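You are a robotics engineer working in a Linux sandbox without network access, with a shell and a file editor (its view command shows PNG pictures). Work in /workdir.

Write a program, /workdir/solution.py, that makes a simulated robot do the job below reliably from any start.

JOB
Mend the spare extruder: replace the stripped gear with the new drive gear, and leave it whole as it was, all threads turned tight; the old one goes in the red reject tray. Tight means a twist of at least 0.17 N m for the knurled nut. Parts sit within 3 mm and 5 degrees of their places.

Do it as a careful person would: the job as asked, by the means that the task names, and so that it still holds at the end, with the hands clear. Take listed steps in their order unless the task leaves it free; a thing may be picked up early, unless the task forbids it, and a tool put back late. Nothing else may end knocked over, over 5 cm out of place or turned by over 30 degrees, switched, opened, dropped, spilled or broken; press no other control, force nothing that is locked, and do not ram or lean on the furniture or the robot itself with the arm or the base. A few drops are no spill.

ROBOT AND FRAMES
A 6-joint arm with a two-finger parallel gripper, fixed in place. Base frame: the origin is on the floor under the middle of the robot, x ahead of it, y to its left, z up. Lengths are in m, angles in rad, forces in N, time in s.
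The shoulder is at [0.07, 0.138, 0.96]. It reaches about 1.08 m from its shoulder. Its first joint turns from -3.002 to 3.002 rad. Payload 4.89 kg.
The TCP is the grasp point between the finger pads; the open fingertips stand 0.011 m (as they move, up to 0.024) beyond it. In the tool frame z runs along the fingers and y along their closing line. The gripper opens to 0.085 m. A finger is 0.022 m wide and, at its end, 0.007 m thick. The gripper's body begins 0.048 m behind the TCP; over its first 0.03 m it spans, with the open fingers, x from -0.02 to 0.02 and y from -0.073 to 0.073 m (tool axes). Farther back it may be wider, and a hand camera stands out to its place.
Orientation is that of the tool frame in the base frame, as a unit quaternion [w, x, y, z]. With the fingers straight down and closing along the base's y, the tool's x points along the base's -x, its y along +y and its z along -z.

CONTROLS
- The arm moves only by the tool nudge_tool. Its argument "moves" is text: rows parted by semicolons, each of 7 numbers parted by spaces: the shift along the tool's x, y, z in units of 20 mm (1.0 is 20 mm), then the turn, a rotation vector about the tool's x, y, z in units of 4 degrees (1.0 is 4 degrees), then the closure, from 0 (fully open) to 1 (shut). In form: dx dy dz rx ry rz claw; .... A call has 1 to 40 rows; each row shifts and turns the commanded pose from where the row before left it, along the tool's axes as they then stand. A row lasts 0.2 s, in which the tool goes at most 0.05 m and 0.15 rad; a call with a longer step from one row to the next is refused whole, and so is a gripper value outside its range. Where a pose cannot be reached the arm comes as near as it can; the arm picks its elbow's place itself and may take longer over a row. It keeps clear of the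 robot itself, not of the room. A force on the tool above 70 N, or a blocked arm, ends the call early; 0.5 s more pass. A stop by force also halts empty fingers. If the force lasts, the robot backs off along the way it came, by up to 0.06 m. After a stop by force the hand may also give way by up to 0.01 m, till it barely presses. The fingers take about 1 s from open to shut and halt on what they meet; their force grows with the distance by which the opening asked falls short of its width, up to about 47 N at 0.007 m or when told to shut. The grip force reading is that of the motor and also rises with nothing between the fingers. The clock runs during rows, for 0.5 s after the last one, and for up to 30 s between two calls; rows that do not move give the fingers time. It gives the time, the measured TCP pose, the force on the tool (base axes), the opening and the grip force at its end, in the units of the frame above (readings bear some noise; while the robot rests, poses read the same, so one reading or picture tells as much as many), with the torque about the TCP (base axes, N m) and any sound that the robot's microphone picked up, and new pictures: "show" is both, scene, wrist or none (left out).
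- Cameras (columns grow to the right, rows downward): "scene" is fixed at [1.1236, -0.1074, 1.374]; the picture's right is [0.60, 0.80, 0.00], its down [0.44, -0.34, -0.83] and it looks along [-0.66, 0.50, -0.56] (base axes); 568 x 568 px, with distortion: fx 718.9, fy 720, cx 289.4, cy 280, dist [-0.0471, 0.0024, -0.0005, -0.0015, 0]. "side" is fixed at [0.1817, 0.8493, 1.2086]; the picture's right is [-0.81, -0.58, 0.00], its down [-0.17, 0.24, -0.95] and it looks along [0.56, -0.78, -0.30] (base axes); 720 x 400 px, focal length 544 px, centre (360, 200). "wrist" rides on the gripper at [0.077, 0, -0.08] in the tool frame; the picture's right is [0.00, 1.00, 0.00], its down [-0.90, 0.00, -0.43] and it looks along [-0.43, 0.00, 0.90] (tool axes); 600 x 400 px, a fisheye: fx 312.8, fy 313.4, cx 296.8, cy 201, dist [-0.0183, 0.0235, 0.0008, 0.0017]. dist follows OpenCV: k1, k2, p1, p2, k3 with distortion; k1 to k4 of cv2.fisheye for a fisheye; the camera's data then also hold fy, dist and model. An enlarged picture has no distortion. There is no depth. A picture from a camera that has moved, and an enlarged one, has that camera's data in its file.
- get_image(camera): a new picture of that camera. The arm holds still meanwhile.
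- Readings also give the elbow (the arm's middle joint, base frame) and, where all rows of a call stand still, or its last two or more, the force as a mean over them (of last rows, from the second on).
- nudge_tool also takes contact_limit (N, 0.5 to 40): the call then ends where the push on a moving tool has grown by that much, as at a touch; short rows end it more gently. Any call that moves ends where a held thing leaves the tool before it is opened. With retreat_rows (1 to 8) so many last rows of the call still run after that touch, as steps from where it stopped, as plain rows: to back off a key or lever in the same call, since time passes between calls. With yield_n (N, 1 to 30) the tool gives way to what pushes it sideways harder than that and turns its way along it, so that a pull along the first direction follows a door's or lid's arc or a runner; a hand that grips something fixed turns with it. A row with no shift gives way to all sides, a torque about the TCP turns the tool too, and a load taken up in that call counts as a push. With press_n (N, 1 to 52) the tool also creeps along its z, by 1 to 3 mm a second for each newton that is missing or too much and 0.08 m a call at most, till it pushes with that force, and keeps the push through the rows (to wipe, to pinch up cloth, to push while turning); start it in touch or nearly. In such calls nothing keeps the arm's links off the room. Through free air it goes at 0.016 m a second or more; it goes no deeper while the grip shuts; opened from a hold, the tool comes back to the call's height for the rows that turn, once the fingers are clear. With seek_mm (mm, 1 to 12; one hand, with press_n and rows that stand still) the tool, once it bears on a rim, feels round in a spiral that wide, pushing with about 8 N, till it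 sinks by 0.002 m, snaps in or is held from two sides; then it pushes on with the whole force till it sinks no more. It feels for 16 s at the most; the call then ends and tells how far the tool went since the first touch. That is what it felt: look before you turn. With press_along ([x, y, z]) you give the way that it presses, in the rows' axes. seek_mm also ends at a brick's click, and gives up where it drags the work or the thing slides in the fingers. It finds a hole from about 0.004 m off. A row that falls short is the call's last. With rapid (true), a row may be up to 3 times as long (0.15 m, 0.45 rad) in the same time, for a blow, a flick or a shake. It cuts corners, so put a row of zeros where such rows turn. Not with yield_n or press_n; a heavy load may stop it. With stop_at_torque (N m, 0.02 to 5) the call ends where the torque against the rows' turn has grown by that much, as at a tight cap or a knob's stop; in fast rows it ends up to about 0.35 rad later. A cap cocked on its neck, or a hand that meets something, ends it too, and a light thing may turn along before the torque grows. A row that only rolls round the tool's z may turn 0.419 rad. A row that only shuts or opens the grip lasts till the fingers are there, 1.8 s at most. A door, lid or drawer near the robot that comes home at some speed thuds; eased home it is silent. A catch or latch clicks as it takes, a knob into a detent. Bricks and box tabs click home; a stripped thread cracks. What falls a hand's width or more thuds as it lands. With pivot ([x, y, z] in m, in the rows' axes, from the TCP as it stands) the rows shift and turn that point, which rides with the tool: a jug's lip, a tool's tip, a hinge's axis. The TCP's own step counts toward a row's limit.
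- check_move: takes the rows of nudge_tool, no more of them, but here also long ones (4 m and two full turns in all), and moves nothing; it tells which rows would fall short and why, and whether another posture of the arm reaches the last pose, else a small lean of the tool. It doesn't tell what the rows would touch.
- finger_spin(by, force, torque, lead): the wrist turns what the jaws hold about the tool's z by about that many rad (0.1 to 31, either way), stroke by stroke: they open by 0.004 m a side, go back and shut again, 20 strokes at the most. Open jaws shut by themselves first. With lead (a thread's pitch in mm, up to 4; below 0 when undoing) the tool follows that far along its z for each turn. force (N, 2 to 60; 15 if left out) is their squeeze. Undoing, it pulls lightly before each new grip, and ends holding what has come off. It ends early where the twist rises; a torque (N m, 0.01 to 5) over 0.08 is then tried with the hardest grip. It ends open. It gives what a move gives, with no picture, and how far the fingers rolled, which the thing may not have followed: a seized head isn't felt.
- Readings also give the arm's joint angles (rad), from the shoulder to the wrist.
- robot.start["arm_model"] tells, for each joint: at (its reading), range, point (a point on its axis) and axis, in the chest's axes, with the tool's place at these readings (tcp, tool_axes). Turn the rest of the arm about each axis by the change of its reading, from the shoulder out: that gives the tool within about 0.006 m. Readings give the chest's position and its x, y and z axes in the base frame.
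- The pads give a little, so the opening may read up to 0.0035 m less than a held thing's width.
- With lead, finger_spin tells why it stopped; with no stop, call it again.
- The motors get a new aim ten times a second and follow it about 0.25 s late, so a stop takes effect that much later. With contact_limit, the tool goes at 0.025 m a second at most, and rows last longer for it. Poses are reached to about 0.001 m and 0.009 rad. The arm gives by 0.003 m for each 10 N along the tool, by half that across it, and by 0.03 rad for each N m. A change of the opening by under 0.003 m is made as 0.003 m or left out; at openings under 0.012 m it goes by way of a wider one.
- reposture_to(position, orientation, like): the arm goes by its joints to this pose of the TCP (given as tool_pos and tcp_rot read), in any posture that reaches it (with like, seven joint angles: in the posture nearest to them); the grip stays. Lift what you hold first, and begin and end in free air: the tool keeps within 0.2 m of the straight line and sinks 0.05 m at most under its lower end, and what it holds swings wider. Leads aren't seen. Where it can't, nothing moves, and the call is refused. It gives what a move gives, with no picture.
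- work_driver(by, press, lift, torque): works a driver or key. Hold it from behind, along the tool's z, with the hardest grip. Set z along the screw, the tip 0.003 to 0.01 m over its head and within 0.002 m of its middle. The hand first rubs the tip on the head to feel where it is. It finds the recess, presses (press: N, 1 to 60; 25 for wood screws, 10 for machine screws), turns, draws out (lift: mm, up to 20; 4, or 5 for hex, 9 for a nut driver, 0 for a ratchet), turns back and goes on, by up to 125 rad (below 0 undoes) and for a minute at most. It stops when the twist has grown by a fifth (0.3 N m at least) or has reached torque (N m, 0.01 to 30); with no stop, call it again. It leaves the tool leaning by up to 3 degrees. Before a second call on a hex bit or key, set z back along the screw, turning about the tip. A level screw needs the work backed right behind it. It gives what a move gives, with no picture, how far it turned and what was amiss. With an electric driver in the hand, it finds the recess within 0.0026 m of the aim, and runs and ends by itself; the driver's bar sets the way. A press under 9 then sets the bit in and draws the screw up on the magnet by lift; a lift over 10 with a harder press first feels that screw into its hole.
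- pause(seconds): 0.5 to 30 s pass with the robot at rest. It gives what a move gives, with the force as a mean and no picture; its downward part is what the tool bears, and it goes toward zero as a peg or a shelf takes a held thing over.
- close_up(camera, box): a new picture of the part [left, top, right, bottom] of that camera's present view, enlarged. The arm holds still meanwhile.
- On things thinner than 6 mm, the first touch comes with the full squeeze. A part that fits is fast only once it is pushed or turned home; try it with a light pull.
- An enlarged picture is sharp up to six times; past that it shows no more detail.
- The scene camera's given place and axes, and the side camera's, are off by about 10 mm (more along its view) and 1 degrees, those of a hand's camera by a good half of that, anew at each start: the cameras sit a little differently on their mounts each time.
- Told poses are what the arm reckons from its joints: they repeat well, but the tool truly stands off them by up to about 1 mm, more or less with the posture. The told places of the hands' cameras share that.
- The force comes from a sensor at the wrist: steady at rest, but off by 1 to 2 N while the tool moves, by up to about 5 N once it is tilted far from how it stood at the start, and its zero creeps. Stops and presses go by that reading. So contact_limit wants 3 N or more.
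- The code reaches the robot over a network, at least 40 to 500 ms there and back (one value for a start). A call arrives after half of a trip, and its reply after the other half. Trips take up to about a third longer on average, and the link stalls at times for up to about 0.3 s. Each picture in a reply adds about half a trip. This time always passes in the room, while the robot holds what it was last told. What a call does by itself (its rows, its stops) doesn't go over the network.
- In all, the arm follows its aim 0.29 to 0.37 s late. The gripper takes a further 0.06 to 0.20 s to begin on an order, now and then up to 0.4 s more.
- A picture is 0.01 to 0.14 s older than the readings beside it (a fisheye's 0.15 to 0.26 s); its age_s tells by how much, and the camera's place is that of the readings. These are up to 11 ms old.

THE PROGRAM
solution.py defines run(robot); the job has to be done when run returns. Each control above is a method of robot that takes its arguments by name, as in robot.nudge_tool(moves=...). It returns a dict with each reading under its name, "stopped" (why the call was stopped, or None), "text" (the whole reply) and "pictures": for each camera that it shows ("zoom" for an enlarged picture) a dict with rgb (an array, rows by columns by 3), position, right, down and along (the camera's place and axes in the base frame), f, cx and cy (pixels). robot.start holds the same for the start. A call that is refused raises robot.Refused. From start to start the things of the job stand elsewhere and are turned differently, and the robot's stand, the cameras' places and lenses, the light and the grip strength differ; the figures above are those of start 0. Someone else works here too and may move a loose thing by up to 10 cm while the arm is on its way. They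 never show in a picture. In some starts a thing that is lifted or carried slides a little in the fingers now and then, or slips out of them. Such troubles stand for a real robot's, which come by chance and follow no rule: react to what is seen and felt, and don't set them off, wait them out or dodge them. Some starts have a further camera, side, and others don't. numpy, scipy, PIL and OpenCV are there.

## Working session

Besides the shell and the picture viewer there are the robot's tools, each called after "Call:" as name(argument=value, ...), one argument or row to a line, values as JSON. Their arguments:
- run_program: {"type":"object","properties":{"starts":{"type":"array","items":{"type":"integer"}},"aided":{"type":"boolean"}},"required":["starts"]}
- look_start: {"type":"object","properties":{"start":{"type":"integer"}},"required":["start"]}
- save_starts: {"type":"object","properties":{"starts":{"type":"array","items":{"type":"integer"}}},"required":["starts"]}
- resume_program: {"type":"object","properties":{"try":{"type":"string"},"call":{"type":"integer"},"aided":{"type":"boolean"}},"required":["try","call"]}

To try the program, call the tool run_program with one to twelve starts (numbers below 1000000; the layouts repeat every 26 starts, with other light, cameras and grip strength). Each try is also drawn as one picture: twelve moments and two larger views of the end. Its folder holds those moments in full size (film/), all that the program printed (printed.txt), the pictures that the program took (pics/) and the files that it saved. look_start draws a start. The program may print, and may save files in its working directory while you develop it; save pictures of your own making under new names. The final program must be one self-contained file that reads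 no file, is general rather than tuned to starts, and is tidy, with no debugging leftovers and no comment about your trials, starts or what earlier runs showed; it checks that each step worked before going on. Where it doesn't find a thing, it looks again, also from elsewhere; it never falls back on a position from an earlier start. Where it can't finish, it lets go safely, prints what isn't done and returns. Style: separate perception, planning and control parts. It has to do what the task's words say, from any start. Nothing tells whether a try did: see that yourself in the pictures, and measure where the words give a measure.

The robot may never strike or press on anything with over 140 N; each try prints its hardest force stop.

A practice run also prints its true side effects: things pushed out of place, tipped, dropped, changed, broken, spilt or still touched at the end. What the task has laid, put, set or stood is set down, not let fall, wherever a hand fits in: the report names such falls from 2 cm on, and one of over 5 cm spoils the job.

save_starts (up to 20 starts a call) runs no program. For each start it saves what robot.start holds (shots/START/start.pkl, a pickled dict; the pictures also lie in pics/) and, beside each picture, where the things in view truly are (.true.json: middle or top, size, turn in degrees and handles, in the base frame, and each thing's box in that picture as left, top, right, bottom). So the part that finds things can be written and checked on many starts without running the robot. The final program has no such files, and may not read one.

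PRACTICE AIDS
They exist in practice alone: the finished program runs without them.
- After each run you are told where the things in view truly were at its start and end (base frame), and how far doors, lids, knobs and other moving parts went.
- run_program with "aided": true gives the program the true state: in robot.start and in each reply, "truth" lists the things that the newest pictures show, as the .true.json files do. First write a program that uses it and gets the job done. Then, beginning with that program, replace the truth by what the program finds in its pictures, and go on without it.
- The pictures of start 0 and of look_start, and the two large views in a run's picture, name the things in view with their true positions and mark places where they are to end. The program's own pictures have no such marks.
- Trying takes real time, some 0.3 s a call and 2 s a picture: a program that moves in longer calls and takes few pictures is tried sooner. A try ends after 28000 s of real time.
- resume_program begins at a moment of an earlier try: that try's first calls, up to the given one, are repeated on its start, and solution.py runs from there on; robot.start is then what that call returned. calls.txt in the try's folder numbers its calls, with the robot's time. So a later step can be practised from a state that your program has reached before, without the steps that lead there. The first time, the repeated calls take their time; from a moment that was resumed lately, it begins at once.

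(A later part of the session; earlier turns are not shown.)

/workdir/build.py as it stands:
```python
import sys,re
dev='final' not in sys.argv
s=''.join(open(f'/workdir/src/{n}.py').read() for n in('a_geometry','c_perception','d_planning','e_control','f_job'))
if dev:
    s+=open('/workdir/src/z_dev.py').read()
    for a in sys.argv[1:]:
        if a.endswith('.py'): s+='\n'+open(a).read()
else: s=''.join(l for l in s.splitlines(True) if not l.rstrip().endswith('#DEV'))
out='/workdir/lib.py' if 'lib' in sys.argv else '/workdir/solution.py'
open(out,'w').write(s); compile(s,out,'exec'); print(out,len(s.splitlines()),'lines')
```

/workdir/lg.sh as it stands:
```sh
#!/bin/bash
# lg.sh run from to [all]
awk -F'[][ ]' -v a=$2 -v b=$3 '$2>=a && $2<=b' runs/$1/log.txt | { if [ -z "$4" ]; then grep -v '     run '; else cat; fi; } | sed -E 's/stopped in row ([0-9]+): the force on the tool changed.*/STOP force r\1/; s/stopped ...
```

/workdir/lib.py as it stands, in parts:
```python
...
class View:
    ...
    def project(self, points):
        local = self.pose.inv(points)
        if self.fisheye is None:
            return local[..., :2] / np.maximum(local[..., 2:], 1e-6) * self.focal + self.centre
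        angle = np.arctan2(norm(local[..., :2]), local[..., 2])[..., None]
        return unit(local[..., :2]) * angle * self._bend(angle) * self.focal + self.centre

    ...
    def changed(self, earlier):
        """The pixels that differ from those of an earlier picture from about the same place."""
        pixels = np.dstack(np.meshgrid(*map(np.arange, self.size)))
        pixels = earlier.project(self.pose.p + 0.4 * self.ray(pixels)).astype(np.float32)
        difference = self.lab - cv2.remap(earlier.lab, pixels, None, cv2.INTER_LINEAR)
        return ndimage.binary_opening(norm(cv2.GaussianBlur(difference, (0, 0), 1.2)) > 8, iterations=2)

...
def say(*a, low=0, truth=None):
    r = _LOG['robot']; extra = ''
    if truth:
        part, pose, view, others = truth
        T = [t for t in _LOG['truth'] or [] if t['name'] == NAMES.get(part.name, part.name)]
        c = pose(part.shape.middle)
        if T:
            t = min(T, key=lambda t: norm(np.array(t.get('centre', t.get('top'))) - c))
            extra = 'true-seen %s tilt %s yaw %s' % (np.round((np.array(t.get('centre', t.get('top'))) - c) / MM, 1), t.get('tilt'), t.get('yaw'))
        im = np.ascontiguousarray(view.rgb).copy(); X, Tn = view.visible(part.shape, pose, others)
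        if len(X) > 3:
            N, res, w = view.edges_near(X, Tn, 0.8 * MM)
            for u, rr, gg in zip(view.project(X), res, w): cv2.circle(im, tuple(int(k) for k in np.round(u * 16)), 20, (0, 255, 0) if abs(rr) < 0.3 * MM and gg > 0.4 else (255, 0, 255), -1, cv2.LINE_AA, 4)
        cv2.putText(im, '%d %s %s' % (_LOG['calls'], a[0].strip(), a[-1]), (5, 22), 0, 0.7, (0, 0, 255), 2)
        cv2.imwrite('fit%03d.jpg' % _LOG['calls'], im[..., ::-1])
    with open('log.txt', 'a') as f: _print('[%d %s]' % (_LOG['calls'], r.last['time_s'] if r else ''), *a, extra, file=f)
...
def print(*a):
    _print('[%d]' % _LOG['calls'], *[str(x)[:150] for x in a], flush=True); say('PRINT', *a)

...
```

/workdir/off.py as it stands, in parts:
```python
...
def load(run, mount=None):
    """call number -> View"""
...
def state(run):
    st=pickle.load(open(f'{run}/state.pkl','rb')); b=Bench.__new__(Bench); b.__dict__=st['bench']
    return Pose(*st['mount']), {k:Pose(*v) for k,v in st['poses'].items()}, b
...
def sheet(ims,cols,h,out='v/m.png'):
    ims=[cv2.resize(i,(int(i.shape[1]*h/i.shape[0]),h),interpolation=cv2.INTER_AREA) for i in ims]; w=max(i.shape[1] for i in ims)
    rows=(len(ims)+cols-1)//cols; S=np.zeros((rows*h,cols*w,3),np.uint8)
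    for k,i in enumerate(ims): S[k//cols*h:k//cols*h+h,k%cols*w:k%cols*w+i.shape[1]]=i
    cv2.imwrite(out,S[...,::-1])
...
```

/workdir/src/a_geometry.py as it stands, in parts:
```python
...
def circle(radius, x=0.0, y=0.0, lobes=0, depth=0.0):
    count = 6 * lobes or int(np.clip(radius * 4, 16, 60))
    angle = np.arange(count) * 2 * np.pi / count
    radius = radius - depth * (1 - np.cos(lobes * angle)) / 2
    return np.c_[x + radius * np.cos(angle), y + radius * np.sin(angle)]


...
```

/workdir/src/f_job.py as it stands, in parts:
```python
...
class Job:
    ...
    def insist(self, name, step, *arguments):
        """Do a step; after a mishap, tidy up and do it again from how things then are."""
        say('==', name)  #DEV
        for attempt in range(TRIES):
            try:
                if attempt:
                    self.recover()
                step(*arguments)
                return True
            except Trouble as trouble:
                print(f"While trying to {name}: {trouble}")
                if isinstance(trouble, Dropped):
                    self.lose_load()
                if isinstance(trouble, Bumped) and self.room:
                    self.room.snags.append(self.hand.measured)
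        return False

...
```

```bash
cd /workdir && cat src/c_perception.py
```

```text
# ======================================================================================
# Perception
# ======================================================================================

FINGER_REACH = ([0, 0.017, 0.025, 0.042, 0.055, 0.068, 0.085],
                [0.0242, 0.0246, 0.0242, 0.0223, 0.0201, 0.0168, 0.0112])


def finger_reach(opening):
    """How far the fingertips stand beyond the TCP."""
    return float(np.interp(opening, *FINGER_REACH))


def finger_shape(opening):
    half, tip = opening / MM / 2, finger_reach(opening) / MM
    shape = Shape()
    for side in (1, -1):
        shape.solid(oblong(24, 9.5, 0, side * (half + 4)), tip - 40, tip + 1)
        shape.solid(oblong(24, 16, 0, side * (half + 12)), tip - 75, tip - 18)
    return shape


# Colours by the log ratios red/green (u) and green/blue (v), which shade hardly changes.
COLOURS = {
    "teal": lambda u, v: (u < -0.35) & (np.abs(v) < 0.3),
    "yellow": lambda u, v: (v > 0.65) & (u > 0) & (u < 0.45 * v),
    "orange": lambda u, v: (u > 0.45) & (v > 0.35) & (v < 2.2 * u),
    "red": lambda u, v: (u > 0.5) & (v < 0.2),
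}


class View:
    """One picture with its camera; `mount` corrects the told camera pose."""

    def __init__(self, picture, mount, tool=None, opening=0.0):
        self.rgb = picture["rgb"]
        self.size = np.array(self.rgb.shape[1::-1])
        self.told = Pose(np.array([picture[key] for key in ("right", "down", "along")]).T,
                         np.array(picture["position"]))
        self.pose = self.told @ mount
        self.focal = np.array([picture["f"], picture.get("fy", picture["f"])])
        self.centre = np.array([picture["cx"], picture["cy"]])
        self.fisheye = np.array(picture["dist"]) if picture.get("model") == "fisheye" else None
        self.tool = tool
        self.blockers = [(finger_shape(opening), tool)] if tool else []
        self.lab = cv2.cvtColor(self.rgb.astype(np.float32) / 255, cv2.COLOR_RGB2Lab)
        log = np.log(cv2.GaussianBlur(self.rgb.astype(np.float32), (0, 0), 1) + 8)
        self.chroma = log[..., :2] - log[..., 1:]
        self._slopes = {}

    def mask(self, colour):
        bright = self.lab[..., 0] > 8
        return (COLOURS[colour](self.chroma[..., 0], self.chroma[..., 1]) & bright).astype(np.uint8)

    def remount(self, mount):
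        self.pose = self.told @ mount

    def _bend(self, angle):
        return 1 + np.polyval([*self.fisheye[::-1], 0], angle ** 2)

    def project(self, points):
        local = self.pose.inv(points)
        if self.fisheye is None:
            return local[..., :2] / np.maximum(local[..., 2:], 1e-6) * self.focal + self.centre
        angle = np.arctan2(norm(local[..., :2]), local[..., 2])[..., None]
        return unit(local[..., :2]) * angle * self._bend(angle) * self.focal + self.centre

    def ray(self, pixels):
        flat = (pixels - self.centre) / self.focal
        if self.fisheye is not None:
            angle = bent = norm(flat)[..., None]
            for _ in range(4):
                angle = bent / self._bend(angle)
            flat = unit(flat) * np.tan(np.minimum(angle, 1.5))
        return unit(np.concatenate([flat, np.ones_like(flat[..., :1])], -1) @ self.pose.R.T)

    def on_plane(self, pixels, height):
        rays = self.ray(pixels)
        return self.pose.p + rays * ((height - self.pose.p[2]) / np.minimum(rays[..., 2:], -0.05))

    def inside(self, pixels, border=3):
        return ((pixels > border) & (pixels < self.size - 1 - border)).all(-1)

    def covered(self, shape, pose):
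        """The pixels inside a thing's outline."""
        outline = cv2.convexHull(self.project(pose(shape.skin)).astype(np.int32))
        return cv2.fillConvexPoly(np.zeros(self.rgb.shape[:2], np.uint8), outline, 1) > 0

    def changed(self, earlier):
        """The pixels that differ from those of an earlier picture from about the same place."""
        pixels = np.dstack(np.meshgrid(*map(np.arange, self.size)))
        pixels = earlier.project(self.pose.p + 0.4 * self.ray(pixels)).astype(np.float32)
        difference = self.lab - cv2.remap(earlier.lab, pixels, None, cv2.INTER_LINEAR)
        return ndimage.binary_opening(norm(cv2.GaussianBlur(difference, (0, 0), 1.2)) > 8, iterations=2)

    def hidden(self, points, others=()):
        hidden = np.zeros(len(points), bool)
        for shape, pose in [*self.blockers, *others]:
            hidden |= shape.hides(pose.inv(points), pose.inv(self.pose.p))
        return hidden

    def visible(self, shape, pose, others=()):
        """Points and tangents of the shape's edges that this picture should show."""
        points, tangents, normals1, normals2 = shape.edges.transpose(1, 0, 2)
        to_eye = unit(pose.inv(self.pose.p) - points)
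        a, b = (to_eye * normals1).sum(1), (to_eye * normals2).sum(1)
        facing = np.where(shape.outline_only, a * b < 0, np.maximum(a, b) > 0.1)
        points, tangents = pose(points[facing]), tangents[facing] @ pose.R.T
        shown = self.inside(self.project(points)) & ~self.hidden(points, [(shape, pose), *others])
        return points[shown], tangents[shown]

    def slopes(self, blur):
        """The colour gradient along columns and rows, at the nearest octave of blur (in pixels)."""
        blur = 2 ** int(np.clip(round(np.log2(blur)), 0, 3))
        if blur not in self._slopes:
            smooth = cv2.GaussianBlur(self.lab, (0, 0), blur)
            self._slopes[blur] = [cv2.Sobel(smooth, -1, *axis, scale=blur / 8) for axis in ((1, 0), (0, 1))]
        return self._slopes[blur]

    def _across_and_along(self, pixels, directions, blur):
        """Strength of the colour change across and along the given directions."""
        dx, dy = (cv2.remap(slope, pixels.astype(np.float32), None, cv2.INTER_LINEAR)
                  for slope in self.slopes(blur))
        tx, ty = directions[..., :1], directions[..., 1:]
        return norm(dx * ty - dy * tx), norm(dx * tx + dy * ty)

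    def _trace(self, points, tangents):
        pixels = self.project(points)
        scale = self.focal[0] / norm(points.mean(0) - self.pose.p)
        return pixels, unit(self.project(points + tangents * 1e-4) - pixels), scale

    def edges_near(self, points, tangents, reach):
        """For each edge point the nearest edge in the picture, as a plane through the eye.

        Gives the planes' normals, the points' distances from them and the edges' weights."""
        pixels, along, scale = self._trace(points, tangents)
        across = along[:, ::-1] * [1, -1]
        step = max(reach * scale / 8, 0.35)
        steps = np.arange(-9, 10)
        line = pixels[:, None] + (steps * step)[:, None] * across[:, None]
        strength, skew = self._across_and_along(line, along[:, None], step)
        before, here, after = strength[:, :-2], strength[:, 1:-1], strength[:, 2:]
        merit = np.maximum(here - skew[:, 1:-1], 0) * (here >= before) * (here >= after)
        best = (np.sqrt(merit) * np.exp(-0.5 * (steps[1:-1] / 6) ** 2)).argmax(1)
        a, b, c, merit = (values[np.arange(len(best)), best] for values in (before, here, after, merit))
        offset = steps[1:-1][best] + np.clip(0.5 * (a - c) / np.minimum(a - 2 * b + c, -1e-6), -1, 1)
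        hits = pixels + (offset * step)[:, None] * across
        normals = unit(np.cross(self.ray(hits), self.ray(hits + along)))
        return normals, ((points - self.pose.p) * normals).sum(1), merit / (merit + 1.0)

    def support(self, points, tangents, shifts, tolerance):
        """How well the picture bears out each of these edge points (-1 to 1), for each shift of them."""
        _, along, scale = self._trace(points, tangents)
        across, skew = self._across_and_along(self.project(points + shifts[:, None]), along, tolerance * scale)
        return (across - skew) / (across + skew + 1.0)

    def score(self, points, tangents):
        """How well the picture bears out these edges as a whole. Parallel lines alone count for little."""
        support, along = self.support(points, tangents, np.zeros((1, 3)), 0.3 * MM)[0], self._trace(points, tangents)[1]
        crosswise = (along @ np.linalg.eigh(along.T @ along)[1][:, 0]) ** 2
        return min(support.mean(), 0.2 + support @ crosswise / (crosswise.sum() + 2))


@dataclass
class Patch:
    """A patch of colour, laid onto a level plane."""
    centre: np.ndarray
    yaw: float
    length: float
    width: float
    eye: np.ndarray


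def patches(view, mask, height):
    mask = cv2.morphologyEx(mask, cv2.MORPH_CLOSE, np.ones((3, 3), np.uint8))
    found = []
    for contour in cv2.findContours(mask, cv2.RETR_EXTERNAL, cv2.CHAIN_APPROX_NONE)[0]:
        if cv2.contourArea(contour) >= 30:
            flat = view.on_plane(contour[:, 0].astype(float), height)[:, :2]
            centre, (a, b), angle = cv2.minAreaRect((flat / MM).astype(np.float32))
            found.append(Patch(np.r_[np.array(centre) * MM, height], (angle + 90 * (b > a)) * DEG,
                               max(a, b) * MM, min(a, b) * MM, view.pose.p))
    return found


def companions(seed, seen, distance):
    """From each view's patches, the longest one near the seed."""
    nearby = ([patch for patch in found if norm(patch.centre - seed.centre) < distance] for found in seen)
    return [max(found, key=lambda patch: patch.length) for found in nearby if found]


def spot_extruder(views, bench):
    """Patches of the yellow cover over the teal plate, at most one a view, on which the views agree best."""
    def covers(view):
        plates = [p for p in patches(view, view.mask("teal"), bench + 57 * MM) if 0.04 < p.length < 0.22]
        return [p for p in patches(view, view.mask("yellow"), bench + NUT_SEAT * MM) if 0.06 < p.length < 0.2
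                and any(norm(p.centre - plate.centre) < 0.09 for plate in plates)]

    seen = [covers(view) for view in views]
    groups = [companions(seed, seen, 0.07) for seed in itertools.chain(*seen)]
    return max(groups, key=lambda group: sum(p.length ** 3 for p in group), default=[])


def twists(turns=(), shifts=()):
    """The motions open to a fit, as columns of (rotation vector, shift)."""
    return np.array([*(np.r_[axis, 0, 0, 0] for axis in turns), *(np.r_[0, 0, 0, axis] for axis in shifts)]).T


SEEN, SURE = 0.36, 0.5      # scores from which a pose is believed, and from which none better is sought
FREE = twists(np.eye(3), np.eye(3))
UPRIGHT = twists([UP], np.eye(3))
SLIDING = twists([UP], [EX, EY])


def fit(shape, pose, views, freedom, reaches, others=(), mount=None, mount_freedom=None):
    """Move the pose, and the camera's mount if given, till the shape's edges lie on the pictures'."""
    for reach in reaches:
        pivot, rows = pose(shape.middle), []
        for view in views:
            if mount:
                view.remount(mount)
            points, tangents = view.visible(shape, pose, others)
            if len(points) < 10:
                continue
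            normals, misses, weights = view.edges_near(points, tangents, reach * MM)
            slopes = np.c_[np.cross(points - pivot, normals), normals] @ freedom
            if mount:
                camera = np.c_[np.cross(points - view.pose.p, normals) @ view.pose.R, normals @ view.pose.R]
                slopes = np.c_[slopes, -camera @ mount_freedom]
            rows.append((slopes, misses, weights))
        if not rows:
            break
        slopes, misses, weights = (np.concatenate(column) for column in zip(*rows))
        damping = np.diag(1e-3 * (slopes ** 2).mean(0) + 1e-7)
        step = np.zeros(slopes.shape[1])
        for _ in range(5):
            trust = weights / (1 + ((misses + slopes @ step) / (0.3 * reach * MM)) ** 2) ** 2
            step = -np.linalg.solve(slopes.T @ (slopes * trust[:, None]) + damping, slopes.T @ (trust * misses))
        twist = freedom @ step[:freedom.shape[1]]
        pose = Pose(rot(twist[:3]), pivot + twist[3:]) @ pose.shifted(-pivot)
        if mount:
            twist = mount_freedom @ step[freedom.shape[1]:]
            mount = mount @ Pose(rot(twist[:3]), twist[3:])
    return (pose, mount) if mount else pose


@dataclass(frozen=True, eq=False)
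class Match:
    """A pose with its score in the worst view, and the evidence summed over all edges in all views."""
    pose: Pose
    score: float
    evidence: float


def judge(shape, pose, views, others=()):
    scores, evidence = [], 0.0
    for view in views:
        points, tangents = view.visible(shape, pose, others)
        scores.append(view.score(points, tangents) if len(points) >= 25 else 0)
        evidence += len(points) * (scores[-1] - 0.25)
    return Match(pose, min(scores), evidence)


def strongest(matches):
    return max(matches, key=lambda match: match.evidence)


def best_match(shape, guesses, shifts, tolerance, views, freedom, others=()):
    """Try each guess at each shift, fit the most promising ones, and give the best."""
    ranked = []
    for guess in guesses:
        total = np.zeros(len(shifts))
        for view in views:
            points, tangents = view.visible(shape, guess, others)
            if len(points) >= 25:
                few = np.linspace(0, len(points) - 1, min(len(points), 80)).astype(int)
                total += view.support(points[few], tangents[few], shifts, tolerance).mean(1)
        ranked.append((total.max(), guess.shifted(shifts[total.argmax()])))
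    ranked.sort(key=lambda entry: -entry[0])
    reaches = np.maximum(np.array([2, 1.5, 1, 0.7, 0.5, 0, 0]) * tolerance / MM, 0.7)
    return strongest(judge(shape, fit(shape, pose, views, freedom, reaches, others), views, others)
                     for _, pose in ranked[:6])


def spins(kind, pose, step=10 * DEG):
    """A round part's pose at each turn about its own axis that looks different."""
    return [pose @ level(yaw=a) for a in np.arange(0, kind.symmetry - 1e-6, step)] if kind.round else [pose]


def cube(half, step, half_z=None):
    def axis(extent):
        return np.arange(-round(extent / step), round(extent / step) + 1) * step
    return grid(axis(half), axis(half), axis(half if half_z is None else half_z))


def track(kind, pose, views, others):
    """Match a part that still rests about where it was."""
    return best_match(kind.shape, spins(kind, pose), cube(4 * MM, MM, 0), MM, views, SLIDING, others)


def attitudes(kind, roll, yaw):
    """The ways in which a part may lie at this tilt; a long one lies near the given yaw."""
    if kind.round:
        bearings = [0] if roll in (0, 180) else np.arange(0, 360, 45 if roll < 30 else 20) * DEG
        return [pose for bearing in bearings
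                for pose in spins(kind, level(yaw=bearing) @ Pose(rot(EX * roll * DEG), np.zeros(3)), 15 * DEG)]
    pitches = (0, 7, -7, 15, -15, 25, -25) if kind.jaws else (0,)
    return [Pose(rot(UP * (yaw + turn * DEG)) @ rot(EY * pitch * DEG) @ rot(EX * side * DEG), np.zeros(3))
            for turn in (0, 4, -4, 8, -8) for pitch in pitches for side in {roll % 360, -roll % 360}]

< truncated lines 313-318 >
... pose(kind.shape.middle)) for pose in attitudes(kind, roll, yaw)]
        matches.append(best_match(kind.shape, guesses, cube(12 * MM, 3 * MM), 2 * MM, views, FREE, others))
        say('    roll', roll, 'tilt %.0f' % (matches[-1].pose.tilt / DEG), '%.2f %.0f' % (matches[-1].score, matches[-1].evidence))  #DEV
        if len(matches) >= 2 and strongest(matches).score > SURE:
            break
    return strongest(matches)


def locate_in_hand(kind, expected, view):
    """Match a held part, which may have slid or tipped between the pads."""
    x, y, z = view.tool.R.T
    spin = [expected.R[:, 2]] if kind.round else []
    guesses = spins(kind, expected)
    firm = best_match(kind.shape, guesses, np.zeros((1, 3)), 0.7 * MM, [view], twists(spin, [x, y]))
    pivot = expected(kind.shape.middle)
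    guesses = [Pose(rot(y * tip), pivot) @ pose.shifted(-pivot)
               for tip in np.arange(-35, 36, 5) * DEG for pose in guesses]
    shifts = grid(*[np.arange(-10, 10.1, 2) * MM] * 2) @ [x, z]
    slid = best_match(kind.shape, guesses, shifts, 1.5 * MM, [view], twists([*spin, y], [x, y, z]))
    say('  in hand: firm', np.round(view.tool.R.T @ (firm.pose.p - expected.p) / MM, 2), '%.2f' % firm.score, 'slid', np.round(view.tool.R.T @ (slid.pose(kind.shape.middle) - pivot) / MM, 2), 'tip %.1f' % (np.cross(expected.R[:, 2], slid.pose.R[:, 2]) @ y / DEG), '%.2f' % slid.score)  #DEV
    # A nut is too small to show its distance well, so it counts as firm unless the picture speaks clearly against that.
    play, doubt = (1.2 * MM, 0.12) if kind is NUT else (0.7 * MM, 0.03)
    return firm if abs((firm.pose.p - expected.p) @ x) < play and firm.score > slid.score - doubt else slid


def has_colour(part, pose, view):
    """Whether the picture shows the part's colour at this pose; tells the two gears apart."""
    if part.shape is not GEAR.shape:
        return True
    inside = view.covered(part.shape, pose)
    return (view.mask("orange")[inside].sum() > 0.25 * inside.sum()) == (part.colour == "orange")


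def assembly(frame):
    """The closed extruder's loose parts, as things that hide others."""
    nuts = [(NUT.shape, frame @ level([x * MM, 0, NUT_SEAT * MM])) for x in (-STUD_X, STUD_X)]
    return [(GEAR.shape, frame @ level(UP * GEAR_SEAT * MM)), *nuts,
            (COVER.shape, frame @ level(UP * COVER_SEAT * MM))]


def reconcile(views, places, frame, freedom, mount, mount_freedom):
    """The frame's pose and the camera's mount, given the place at which each view has the closed extruder."""
    # Each view sees it displaced by the mount's error, which turns with the hand.
    rows = np.vstack([np.c_[freedom[3:], -view.pose.R @ mount_freedom[3:]] for view in views])
    motion, error = np.split(np.linalg.lstsq(rows, np.ravel(places - frame.p), rcond=None)[0], [freedom.shape[1]])
    frame, mount = frame.shifted(freedom[3:] @ motion), mount @ level(mount_freedom[3:] @ error)
    frame, mount = fit(FRAME.shape, frame, views, freedom, (4, 3, 3, 2, 2, 1.5, 1, 1), assembly(frame),
                       mount, mount_freedom)
    say('  calibrated', np.round(frame.p, 4), '%.2f' % (frame.yaw / DEG), np.round(rotvec(mount.R) / DEG, 2), np.round(mount.p / MM, 2), [round(float(judge(FRAME.shape, frame, [v], assembly(frame)).score), 2) for v in views])  #DEV
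    if judge(FRAME.shape, frame, views, assembly(frame)).score < SURE:
        raise Trouble("the pictures of the extruder do not agree")
    return frame, mount


def calibrate(views, frame):
    """The frame's pose and the camera's mount, from views at several yaws. These leave the height uncertain."""
    cover = frame @ level(UP * COVER_SEAT * MM)
    shape = COVER.shape.carrying([(shape, cover.inv @ pose) for shape, pose in assembly(frame) if shape is NUT.shape])
    guesses = [cover @ level(yaw=turn * DEG) for turn in (0, 3, -3, 6, -6)]
    seen = [best_match(shape, guesses, cube(0.024, 0.003), 2 * MM, [view], UPRIGHT).pose for view in views]
    frame = level(frame.p, np.angle(sum(np.exp(1j * pose.yaw) for pose in seen)))
    sideways = [EX, unit(np.cross(EX, views[0].told.R.T @ views[0].tool.R[:, 2]))]
    places = np.array([pose.p for pose in seen]) - UP * COVER_SEAT * MM
    return reconcile(views, places, frame, UPRIGHT, level(), twists(np.eye(3), sideways))


def triangulate(sightings):
    """The point nearest to the lines of sight of patches seen from several places; whole patches count most."""
    across = [(np.eye(3) - np.outer(*[unit(p.centre - p.eye)] * 2)) * p.length ** 6 for p in sightings]
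    return np.linalg.solve(sum(across), sum(a @ p.eye for a, p in zip(across, sightings)))


class Bench:
    """The bench top: where it is bare, and how high the unnamed things on it may stand."""
    CELL, HALF, LAYER, LAYERS = 0.005, 0.55, 0.01, 27
    BOARD_SIZE, BOARD_HEIGHT, PEG_HEIGHT = 0.11, 0.009, 0.03

    def __init__(self, views, centre):
        self.z = centre[2]
        self.origin = centre[:2] - self.HALF
        steps = np.arange(0, 2 * self.HALF, self.CELL)
        self.cells = (self.origin + grid(steps, steps)).reshape(len(steps), len(steps), 2)
        self.wood = self._wood_colour(views, centre)
        masks = [ndimage.binary_erosion(self.wood_mask(view)) for view in views]
        votes = np.array([self._from_above(view, mask, 0) for view, mask in zip(views, masks)])
        wooden = ndimage.binary_opening(np.nansum(votes, 0) > 0.45 * np.isfinite(votes).sum(0), iterations=2)
        pieces, _ = ndimage.label(wooden)
        wooden = pieces == np.bincount(pieces[wooden]).argmax()
        hull = cv2.convexHull(cv2.findNonZero(wooden.astype(np.uint8)))
        self.extent = cv2.fillConvexPoly(np.zeros(wooden.shape, np.uint8), hull, 1) > 0
        self.ground = self._parts_board(views, wooden)
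        self.bare = wooden & (self.ground == 0)
        self.heights = np.maximum(self._clutter(views, masks), self.ground)

    @staticmethod
    def _wood_colour(views, centre):
        samples = []
        for view in views:
            pixels = view.project(centre + cube(0.2, 0.01, 0))
            columns, rows = pixels[view.inside(pixels)].astype(int).T
            samples.append(view.chroma[rows, columns])
        samples = np.vstack(samples)
        return np.median(samples[((samples > 0.04) & (samples < 0.5)).all(1)], 0)

    def wood_mask(self, view):
        u, v = np.moveaxis(view.chroma - self.wood, -1, 0)
        like = (u + v > -0.17) & (u + v < 0.45) & (np.abs(u - v) < 0.17) & (view.lab[..., 0] > 25)
        return ndimage.binary_opening(like, iterations=2)

    def _from_above(self, view, image, height):
        """An image of a view, laid out on the cells at some height over the bench; NaN where unseen."""
        pixels = view.project(np.dstack([self.cells, np.full(self.cells.shape[:2], self.z + height)]))
        values = cv2.remap(image.astype(np.float32), pixels.astype(np.float32), None, cv2.INTER_NEAREST)
        return np.where(view.inside(pixels), values, np.nan)

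    def _clutter(self, views, masks):
        """Heights of what stands on the bench or hangs over it. Whatever lies before bare wood is empty."""
        def voxels(images):
            return np.array([[self._from_above(view, image, layer * self.LAYER) for layer in range(self.LAYERS)]
                             for view, image in zip(views, images)])

        filled = ~(voxels(masks) > 0).any(0)
        standing = ndimage.grey_opening(np.cumprod(filled, 0).sum(0), 2)
        vivid = voxels([ndimage.binary_closing((norm(view.chroma) > 0.6) & (norm(view.chroma - self.wood) > 0.6)
                                               & (view.lab[..., 0] > 4), iterations=3) for view in views])
        coloured = filled & ((vivid > 0).sum(0) >= np.maximum(2, np.isfinite(vivid).sum(0) / 2))
        hanging = ndimage.binary_opening(coloured, np.ones((2, 5, 5))) * np.arange(1, self.LAYERS + 1)[:, None, None]
        layers = np.maximum(standing * ndimage.binary_erosion(self.extent, iterations=4), hanging.max(0))
        return ndimage.grey_dilation(layers, 5) * self.LAYER

    def _parts_board(self, views, wooden):
        """Heights of the square board with its peg, whose wood is paler and yellower than the bench's on all four sides."""
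        lab = [[self._from_above(view, view.lab[..., i], self.BOARD_HEIGHT) for view in views] for i in range(3)]
        light, a, b = np.ma.median(np.ma.masked_invalid(lab), 1).filled(0)
        hue = np.arctan2(b, a)
        pale_wood = (light > np.median(light[wooden])) & (b > 0.5 * np.median(b[wooden]))
        yellower = (np.clip(hue - np.median(hue[wooden]), 0, 0.25) * pale_wood).astype(np.float32)
        half, best = self.BOARD_SIZE / 2, (0.03, np.zeros(wooden.shape))
        for yaw in np.arange(0, 90, 5) * DEG:
            axes = rot(UP * yaw)[:2, :2]
            x, y = (cube(0.1, self.CELL, 0)[:, :2] @ axes).T.reshape(2, 41, 41)
            strips = [(np.abs(u - half - 0.01) < 0.01) & (np.abs(v) < half) for u, v in ((x, y), (-x, y), (y, x), (-y, x))]
            inside, *sides = (cv2.filter2D(yellower, -1, area / area.sum())
                              for area in (np.maximum(np.abs(x), np.abs(y)) < half, *strips))
            contrast = (inside - (np.max(sides, 0) + np.mean(sides, 0)) / 2) * self.extent
            if contrast.max() > best[0]:
                apart = np.abs((self.cells - self.cells.reshape(-1, 2)[contrast.argmax()]) @ axes).max(-1)
                best = contrast.max(), np.select([apart < 0.008, apart < half + 0.002], [self.PEG_HEIGHT, self.BOARD_HEIGHT])
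        say('  board contrast %.3f' % best[0])  #DEV
        return best[1]

    def read(self, layer, points):
        index = np.clip(((points[..., :2] - self.origin) / self.CELL).round().astype(int), 0, len(layer) - 1)
        return layer[index[..., 0], index[..., 1]]

    def under(self, points, margin):
        """The cells under the outline of these points, widened by the margin."""
        corners = ((points[:, :2] - self.origin) / self.CELL).round().astype(np.int32)
        inside = cv2.fillConvexPoly(np.zeros(self.bare.shape, np.uint8), cv2.convexHull(corners[:, ::-1].copy()), 1)
        return ndimage.distance_transform_edt(inside == 0) * self.CELL <= margin

    def explain(self, part):
        """Leave a thing that has been recognised to its own, exact shape."""
        skin = part.pose(part.shape.skin)
        under = self.under(skin, 0.025)
        self.heights[under] = self.ground[under]
        self.bare |= self.under(skin, 0.012) & self.extent & (self.ground == 0)


def apart(places, count):
    """The first few of these (point, yaw) places that do not lie on each other."""
    kept = []
    for point, yaw in places:
        if all(norm(point - other) > 0.02 for other, _ in kept):
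            kept.append((point, yaw))
        if len(kept) == count:
            break
    return kept


def telltale(part, view, earlier, bench, others):
    """The pixels that may show a part: those of its colour, or for bare metal those that have changed or are not wood."""
    if part.colour:
        return view.mask(part.colour)
    mask = view.changed(earlier) if earlier else ~bench.wood_mask(view)
    for shape, pose in others:
        if shape is part.shape:
            mask &= ~ndimage.binary_dilation(view.covered(shape, pose), iterations=6)
    return mask.astype(np.uint8)


def sightings(part, views, near, bench, others=(), earlier=()):
    """Points, each with a yaw, at which wide views agree on a patch like the part; the likeliest first."""
    size = 0.144 if part.kind is FRAME else np.ptp(part.shape.skin[:, 0])
    lowest = bench.z + (0.057 if part.kind is FRAME else part.shape.middle[2])
    masks = [telltale(part, view, before, bench, others) for view, before in itertools.zip_longest(views, earlier)]
    options = []
    for rise in np.arange(0, 0.1, 0.01) if part.kind.jaws else [0]:
        seen = [[patch for patch in patches(view, mask, lowest + rise) if 0.5 * size < patch.length < 1.7 * size
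                 and bench.read(bench.extent, patch.centre)] for view, mask in zip(views, masks)]
        for seed in itertools.chain(*seen):
            group = companions(seed, seen, 0.04)
            centre = np.average([patch.centre for patch in group], 0, [patch.length ** 6 for patch in group])
            cost = (0.5 * norm((centre - near)[:2]) + 0.3 * rise + 3 * abs(seed.length - size) + 0.15 / len(group)
                    + 6 * np.mean([norm(patch.centre - centre) for patch in group]))
            options.append((cost, (centre, seed.yaw)))
    return apart((place for _, place in sorted(options, key=lambda entry: entry[0])), 3)


def scan(kind, views, floor, others):
    """Points over the floor points at which the views show the edges of a round part; the likeliest first."""
    centre, best, middles = floor.mean(0), np.full(len(floor), -np.inf), floor.copy()
    for attitude in (pose for roll in kind.rolls for pose in attitudes(kind, roll, 0)[::1 + 2 * (roll % 180 > 0)]):
        pose = attitude.shifted(centre - attitude(kind.shape.middle) * [1, 1, 0] - UP * attitude(kind.shape.skin)[:, 2].min())
        total = np.zeros(len(floor))
        for view in views:
            points, tangents = view.visible(kind.shape, pose)
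            if len(points):
                few = np.linspace(0, len(points) - 1, 50).astype(int)
                total += view.support(points[few], tangents[few], floor - centre, 1.5 * MM).mean(1)
        better = total > best
        best[better], middles[better] = total[better], floor[better] + pose(kind.shape.middle) - centre
    for shape, pose in others:
        best[(norm(middles - pose(shape.middle)) < 0.012) & (shape is kind.shape)] = -np.inf
    return apart(((point, 0.0) for point in middles[np.argsort(-best)]), 4)


class Camera:
    """Takes the hand camera's pictures."""

    def __init__(self, robot, hand):
        self.robot, self.hand = robot, hand
        self.mount = level()
        first = View(robot.start["pictures"]["wrist"], self.mount)
        self.on_tool, self.lens = hand.measured.pose.inv @ first.told, first

    def _view(self, picture, of_load=False):
        view = View(picture, self.mount, self.hand.measured.pose, self.hand.opening)
        if self.hand.load and not of_load:
            view.blockers.append((self.hand.load.shape, view.tool @ self.hand.hold))
        return view

    def wide(self):
        return self._view(self.robot.get_image(camera="wrist")["pictures"]["wrist"])

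    def close(self, point, radius, of_load=False):
        self.lens.pose = self.hand.measured.pose @ self.on_tool @ self.mount
        half = self.lens.focal[0] * np.arctan(radius / norm(point - self.lens.pose.p))
        half = np.clip(half, 50, self.lens.size.min() / 2 - 1)
        centre = np.clip(self.lens.project(point), half, self.lens.size - half)
        box = [int(value) for value in (*(centre - half), *(centre + half))]
        return self._view(self.robot.close_up(camera="wrist", box=box)["pictures"]["zoom"], of_load)
```

```bash
cd /workdir && python3 build.py lib >/dev/null && cat > t18.py <<'E'
from off import *
run='runs/041_start132'; mount,poses,b=state(run)
V=load(run,mount)
print([(c,k) for c,k in zip(V.calls,V.cams) if c<190])
nut=np.array([0.696,0.276,0.832])
ims=[]
wides=[c for c,k in zip(V.calls,V.cams) if k=='wrist' and c<190]
early=wides[:6]; late=wides[-6:]
for e,l in zip(early,late):
    v=V[l]; im=v.rgb.copy(); m=v.changed(V[e]); im[m&~ndimage.binary_erosion(m)]=(255,0,255)
    cv2.circle(im,tuple(v.project(nut).astype(int).tolist()),22,(0,255,0),1); ims.append(im)
for c in [c for c in V.calls if 94<c<106]:
    v=V[c]; im=v.rgb.copy(); cv2.circle(im,tuple(v.project(nut).astype(int).tolist()),22,(0,255,0),1); ims.append(im)
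sheet(ims,4,330,'v/m.jpg')
E
python3 t18.py
```

```text
[(3, 'wrist'), (6, 'wrist'), (9, 'wrist'), (13, 'wrist'), (16, 'wrist'), (19, 'wrist'), (23, 'zoom'), (26, 'zoom'), (29, 'zoom'), (33, 'zoom'), (43, 'zoom'), (45, 'zoom'), (49, 'zoom'), (51, 'zoom'), (56, 'zoom'), (92, 'zoom'), (94, 'zoom'), (98, 'zoom'), (99, 'wrist'), (102, 'zoom'), (103, 'wrist'), (107, 'zoom'), (109, 'zoom'), (111, 'zoom'), (113, 'zoom'), (116, 'zoom'), (118, 'zoom'), (122, 'zoom'), (125, 'zoom'), (129, 'zoom'), (132, 'zoom'), (135, 'zoom'), (138, 'zoom'), (142, 'zoom'), (144, 'zoom'), (148, 'wrist'), (152, 'wrist'), (154, 'wrist'), (158, 'wrist'), (162, 'wrist'), (166, 'wrist'), (170, 'zoom'), (172, 'zoom'), (176, 'zoom'), (178, 'zoom'), (182, 'zoom'), (184, 'zoom')]
```

View /workdir/v/m.jpg

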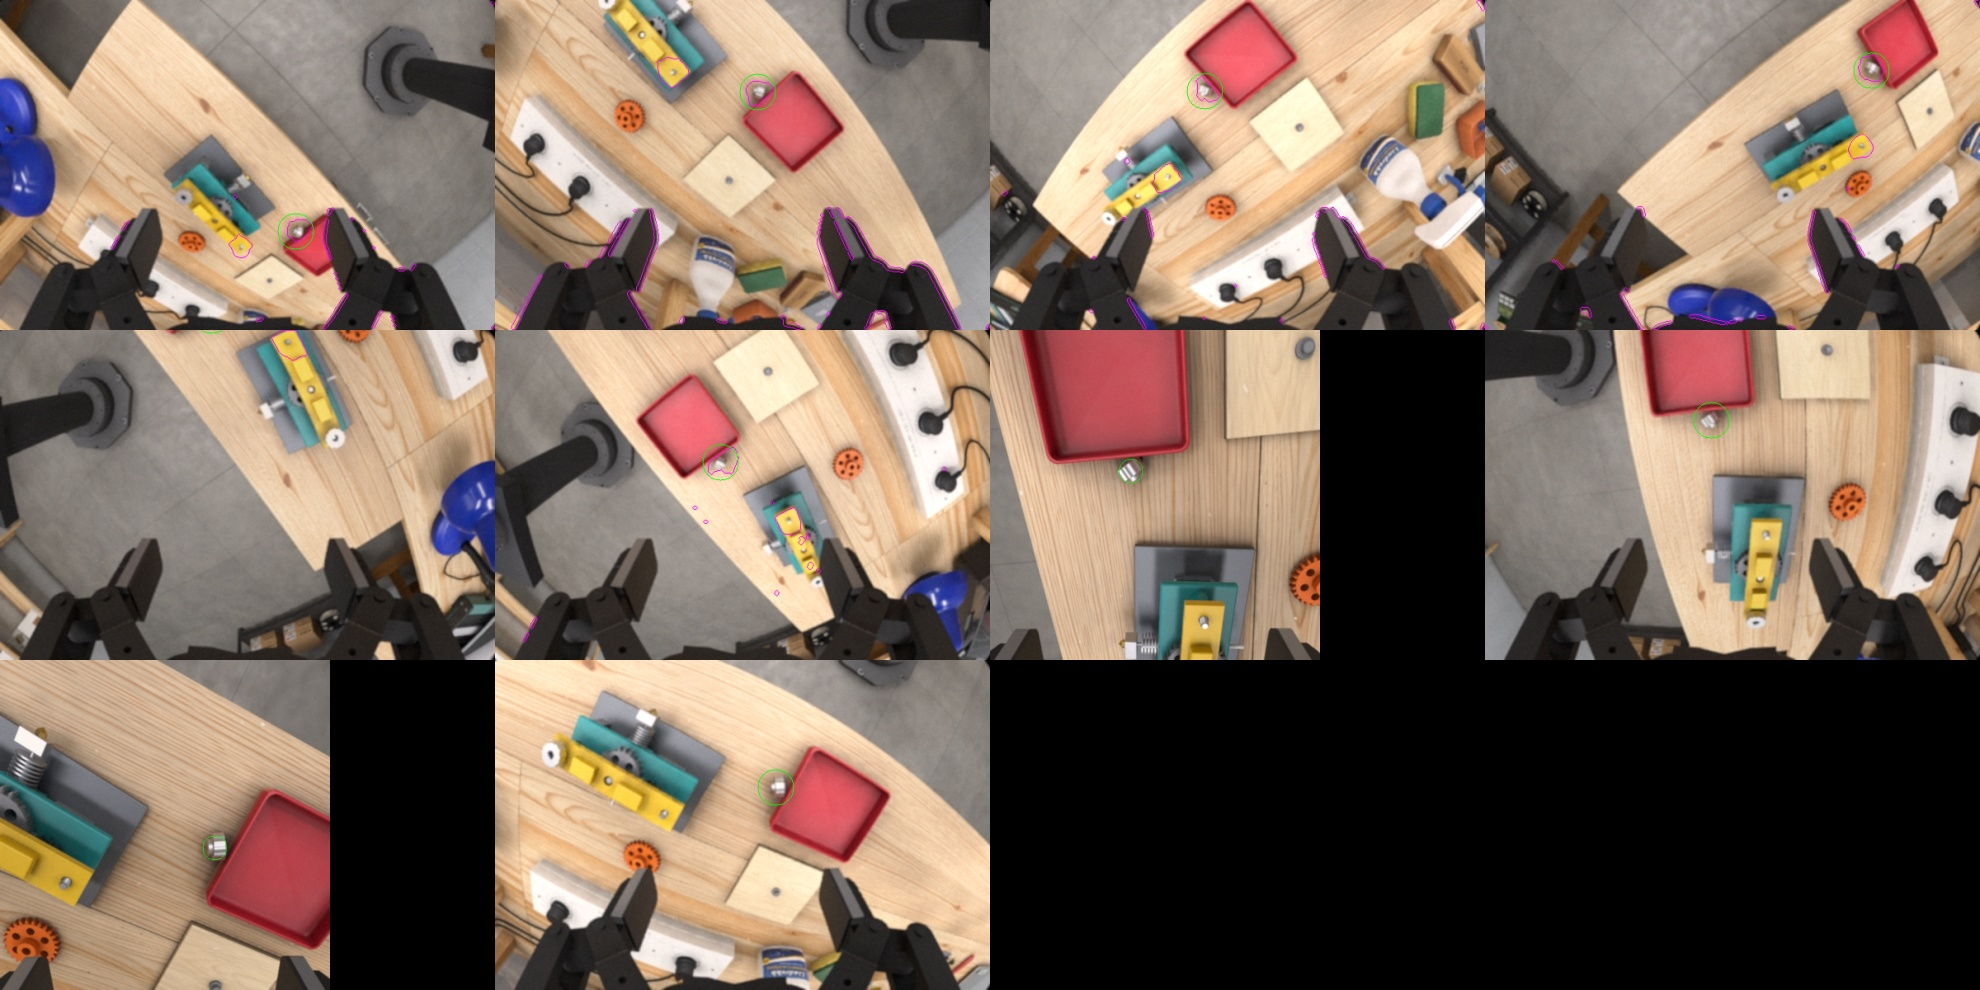

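```bash
cd /workdir && for s in 130 131 133; do echo "=== $s"; ./lg.sh 041_start$s 80 2000 | grep -E "PRINT|find (first|second)|grasp|laid|drag" | sed -E 's/While trying to //; s/true-seen/ts/; s/ yaw -?[0-9.]+ ?$//; s/^\[([0-9]+) [0-9.]+\]/\1/; s/(first|second) nut/\1/' | cut -c1-130 | awk '/ find /{split($0,a,"ts"); n=split(a[1],b," "); if (b[n]<0.3){c++; next}} {if(c){print "   (" c " wrong leads)"; c=0}; print}'; done > /tmp/o.txt; wc /tmp/o.txt; head -150 /tmp/o.txt
```

```text
  222  2519 13345 /tmp/o.txt
=== 130
87 PRINT take off the first: injected at 0.29 
108 find first [0.861 0.152 0.826] [0.8602 0.1527 0.8335] tilt 179.7 0.55 ts [ 0.7 -0.6 0.5] tilt 180
113 grasp first w 0.024 cost 1.85 lean 60
123 laid first height 0.5 
132 find first [0.896 0.079 0.832] [0.8955 0.0882 0.831 ] tilt 90.0 0.42 ts [-0.6 -0.2 1. ] tilt 90
147 find first [0.896 0.079 0.829] [0.8955 0.0887 0.8309] tilt 90.0 0.45 ts [-0.6 -0.7 1. ] tilt 90
   (3 wrong leads)
174 find first [0.894 0.081 0.836] [0.9015 0.0995 0.8192] tilt 2.2 0.61 ts [-0.1 -0.4 0.8] tilt 0
207 PRINT take off the second: injected at 0.24 
228 find second [0.793 0.31 0.923] [0.7938 0.3111 0.9148] tilt 3.8 0.64 ts [ 0.5 -0.8 0.2] tilt 0
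244 laid second height 0.6 
251 grasp first w 0.024 cost 0.00 lean 2
257 PRINT carry the first: injected at 0.41 
279 find first [0.883 0.13 0.826] [0.8817 0.1298 0.8336] tilt 179.3 0.51 ts [0.3 0.2 0.4] tilt 180
283 grasp first w 0.024 cost 1.85 lean 60
287 PRINT carry the first: no way to put the first knurled nut down 
295 laid first height 0.8 
305 find first [0.915 0.109 0.832] [0.9161 0.1169 0.8312] tilt 89.9 0.43 ts [-0.3 0.1 0.8] tilt 90
319 find first [0.915 0.109 0.826] [0.9159 0.1171 0.8313] tilt 89.9 0.53 ts [-0.1 -0.1 0.7] tilt 90
330 grasp first w 0.024 cost 0.22 lean 40
362 PRINT carry the first: the extruder does not stay where it is seen 
370 laid first height 0.7 
379 find first [0.915 0.11 0.828] [0.9154 0.1103 0.8197] tilt 3.2 0.60 ts [-0.1 -0.3 0.3] tilt 0
390 grasp first w 0.024 cost 0.00 lean 3
406 laid first height 0.8 
415 grasp second w 0.024 cost 0.00 lean 0
421 PRINT carry the second: injected at 0.53 
445 find second [0.805 0.408 0.829] [0.8009 0.4067 0.8334] tilt 179.5 0.52 ts [-0. -0.6 0.6] tilt 180
449 grasp second w 0.024 cost 2.00 lean 10
453 PRINT carry the second: no way to put the second knurled nut down 
461 laid second height 0.6 
469 find second [0.815 0.409 0.833] [0.8056 0.4193 0.8317] tilt 90.0 0.40 ts [ 0.4 -0.4 0.3] tilt 90
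   (1 wrong leads)
491 find second [0.81 0.414 0.826] [0.8056 0.4194 0.8317] tilt 89.6 0.37 ts [ 0.4 -0.4 0.3] tilt 90
   (8 wrong leads)
572 grasp second w 0.024 cost 0.40 lean 20
600 laid second height 0.3 
610 find second [0.806 0.41 0.828] [0.804 0.4112 0.8199] tilt 0.4 0.61 ts [-0.2 -0.2 0.1] tilt 0
615 grasp first w 0.024 cost 0.00 lean 0
621 PRINT carry the first: injected at 0.63 
   (4 wrong leads)
666 find first [0.821 0.164 0.826] [0.8281 0.1622 0.8316] tilt 89.9 0.31 ts [-3.5 0.5 0.4] tilt 90
671 find first [0.815 0.166 0.846] [0.8113 0.1685 0.831 ] tilt 89.2 0.38 ts [ 0.1 -1.2 0.9] tilt 90
   (1 wrong leads)
707 find first [0.818 0.167 0.826] [0.811 0.1684 0.832 ] tilt 88.6 0.39 ts [ 0.4 -1.2 -0.2] tilt 90
   (2 wrong leads)
722 grasp first w 0.024 cost 0.50 lean 19
740 laid first height 1.9 
750 find first [0.914 0.11 0.83 ] [0.9138 0.1057 0.8195] tilt 0.6 0.74 ts [0.1 0.2 0.5] tilt 0
755 grasp second w 0.024 cost 0.00 lean 0
761 PRINT carry the second: injected at 0.88 
   (4 wrong leads)
810 find second [0.775 0.483 0.836] [0.7759 0.4779 0.8313] tilt 89.9 0.44 ts [ 0.3 -0.8 0.7] tilt 90
   (3 wrong leads)
852 PRINT carry the second: the hand met something on its way 
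   (4 wrong leads)
897 find second [0.775 0.485 0.836] [0.7759 0.4779 0.8312] tilt 89.4 0.50 ts [ 0.5 -0.8 0.8] tilt 90
   (5 wrong leads)
949 find second [0.777 0.485 0.831] [0.7754 0.4778 0.832 ] tilt 89.5 0.38 ts [ 0.9 -0.7 -0.1] tilt 90
   (7 wrong leads)
1030 find second [0.773 0.484 0.836] [0.7758 0.4779 0.8315] tilt 89.6 0.50 ts [ 0.5 -0.8 0.4] tilt 90
1035 grasp second w 0.024 cost 0.95 lean 18
1039 PRINT carry the second: no way to put the second knurled nut down 
1048 laid second height 0.9 
1057 find second [0.846 0.42 0.83 ] [0.8486 0.4126 0.8198] tilt 0.3 0.75 ts [ 0.3 -0.7 0.2] tilt 0
1067 grasp second w 0.024 cost 0.00 lean 0
1083 laid second height 0.4 
1092 PRINT The extruder is mended. 
=== 131
87 PRINT take off the first: injected at 0.59 
109 find first [0.709 0.276 0.838] [0.7064 0.2774 0.8298] tilt 0.1 0.66 ts [-0.6 0.5 0.2] tilt 0
112 grasp first w 0.024 cost 0.00 lean 0
121 laid first height 0.3 
162 PRINT take off the second: injected at 0.29 
184 find second [0.851 0.2 0.827] [0.8508 0.1991 0.8207] tilt 3.3 0.67 ts [-0.7 0.2 -0.7] tilt 0
189 grasp first w 0.024 cost 0.00 lean 0
195 PRINT carry the first: injected at 0.40 
217 find first [0.672 0.319 0.827] [0.6718 0.3189 0.8201] tilt 2.9 0.60 ts [-0.6 0.1 -0.1] tilt 0
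221 grasp first w 0.024 cost 0.00 lean 3
236 laid first height 1.0 
243 grasp second w 0.024 cost 0.04 lean 3
249 PRINT carry the second: injected at 0.74 
274 find second [0.912 0.328 0.829] [0.9111 0.3273 0.8202] tilt 2.4 0.57 ts [-0.9 -0.4 -0.2] tilt 0
277 grasp second w 0.024 cost 0.00 lean 2
292 laid second height 0.9 
300 grasp first w 0.024 cost 0.00 lean 0
306 PRINT carry the first: injected at 0.70 
   (3 wrong leads)
345 find first [0.687 0.257 0.827] [0.677 0.2571 0.8324] tilt 89.6 0.42 ts [-0.5 -0.5 -0.4] tilt 90
   (3 wrong leads)
386 find first [0.689 0.262 0.827] [0.6773 0.257 0.8321] tilt 87.9 0.41 ts [-0.8 -0.5 -0.4] tilt 90
391 find first [0.686 0.264 0.847] [0.6773 0.257 0.8319] tilt 88.5 0.40 ts [-0.8 -0.5 -0.2] tilt 90
   (1 wrong leads)
398 PRINT carry the first: the hand met something on its way 
418 find first [0.684 0.26 0.832] [0.6771 0.2571 0.8325] tilt 89.8 0.43 ts [-0.6 -0.6 -0.6] tilt 90
434 find first [0.686 0.262 0.827] [0.6769 0.2568 0.8323] tilt 89.0 0.40 ts [-0.5 -0.2 -0.4] tilt 90
   (3 wrong leads)
459 find first [0.685 0.259 0.837] [0.6768 0.2571 0.8324] tilt 88.7 0.39 ts [-0.4 -0.5 -0.5] tilt 90
   (2 wrong leads)
494 find first [0.688 0.262 0.827] [0.6769 0.257 0.8323] tilt 89.1 0.44 ts [-0.5 -0.5 -0.4] tilt 90
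   (1 wrong leads)
506 find first [0.8 0.256 0.907] [0.7914 0.2461 0.8933] tilt 34.3 0.36 ts [-104.7 11.7 -67.2] tilt 90
511 grasp first w 0.024 cost 1.09 lean 15
521 PRINT carry the first: the arm did not get where it was sent 
529 laid first height 1.6 
537 find first [0.659 0.333 0.831] [0.6582 0.3252 0.82 ] tilt 2.7 0.60 ts [-1. -0.1 -0. ] tilt 0
546 grasp first w 0.024 cost 0.00 lean 3
562 laid first height 0.6 
569 grasp second w 0.024 cost 0.00 lean 0
575 PRINT carry the second: injected at 0.89 
596 find second [0.856 0.271 0.924] [0.8562 0.2722 0.915 ] tilt 3.6 0.61 ts [-0.9 -0. 0. ] tilt 0
600 grasp second w 0.024 cost 0.00 lean 4
614 laid second height 0.9 
623 PRINT The extruder is mended. 
=== 133
106 PRINT take off the first: injected at 0.31 
   (4 wrong leads)
156 find first [0.817 0.241 0.826] [0.8131 0.2461 0.8309] tilt 89.8 0.39 ts [ 0.7 -0.4 1.1] tilt 90
161 find first [0.816 0.235 0.846] [0.8127 0.2462 0.8318] tilt 88.7 0.38 ts [ 1. -0.5 -0. ] tilt 90
   (1 wrong leads)
193 find first [0.818 0.244 0.836] [0.8128 0.2461 0.8314] tilt 89.4 0.46 ts [ 0.9 -0.4 0.5] tilt 90
   (7 wrong leads)
256 find first [0.819 0.242 0.826] [0.813 0.2461 0.8313] tilt 90.0 0.47 ts [ 0.7 -0.4 0.7] tilt 90
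261 find first [0.817 0.237 0.846] [0.8129 0.2459 0.831 ] tilt 89.1 0.39 ts [ 0.8 -0.2 0.9] tilt 90
   (1 wrong leads)
292 find first [0.817 0.242 0.836] [0.813 0.2459 0.831 ] tilt 89.6 0.45 ts [ 0.8 -0.2 0.9] tilt 90
   (7 wrong leads)
354 find first [0.819 0.242 0.826] [0.8129 0.2461 0.8314] tilt 89.8 0.51 ts [ 0.8 -0.5 0.5] tilt 90
   (5 wrong leads)
402 find first [0.819 0.242 0.826] [0.8128 0.2462 0.8315] tilt 89.6 0.48 ts [ 1. -0.5 0.4] tilt 90
407 find first [0.816 0.237 0.846] [0.813 0.2457 0.8313] tilt 89.2 0.42 ts [ 0.8 -0.1 0.6] tilt 90
   (1 wrong leads)
438 find first [0.817 0.242 0.826] [0.8131 0.2459 0.8307] tilt 89.8 0.45 ts [ 0.7 -0.2 1.3] tilt 90
444 find first [0.904 0.132 0.906] [0.9224 0.1196 0.9083] tilt 2.5 0.73 ts [ 0.9 -0.9 0.7] tilt 0
450 find first [0.815 0.232 0.846] [0.8132 0.2458 0.8306] tilt 89.6 0.36 ts [ 0.7 -0.1 1.3] tilt 90
450 PRINT take off the first: the first knurled nut does not stay where it is seen 
   (5 wrong leads)
511 find first [0.819 0.242 0.826] [0.8128 0.2461 0.8314] tilt 89.9 0.48 ts [ 0.9 -0.4 0.5] tilt 90
517 find first [0.817 0.237 0.846] [0.8129 0.2458 0.8306] tilt 89.7 0.41 ts [ 0.8 -0.1 1.4] tilt 90
   (1 wrong leads)
551 find first [0.819 0.242 0.826] [0.8131 0.2459 0.831 ] tilt 89.7 0.47 ts [ 0.7 -0.2 0.9] tilt 90
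557 find first [0.816 0.239 0.846] [0.8262 0.2337 0.8313] tilt 90.1 0.40 ts [-1.9 2.7 0.8] tilt 90
   (6 wrong leads)
612 find first [0.819 0.242 0.826] [0.8131 0.2458 0.8308] tilt 90.2 0.46 ts [ 0.7 -0.1 1.2] tilt 90
619 find first [0.816 0.237 0.846] [0.8258 0.2341 0.8324] tilt 89.0 0.33 ts [-1.6 2.2 -0.5] tilt 90
   (1 wrong leads)
649 find first [0.818 0.242 0.826] [0.813 0.2459 0.8309] tilt 89.6 0.48 ts [ 0.8 -0.2 1.1] tilt 90
654 find first [0.816 0.239 0.846] [0.8265 0.2335 0.8305] tilt 89.8 0.38 ts [-2.3 2.8 1.4] tilt 90
   (1 wrong leads)
```

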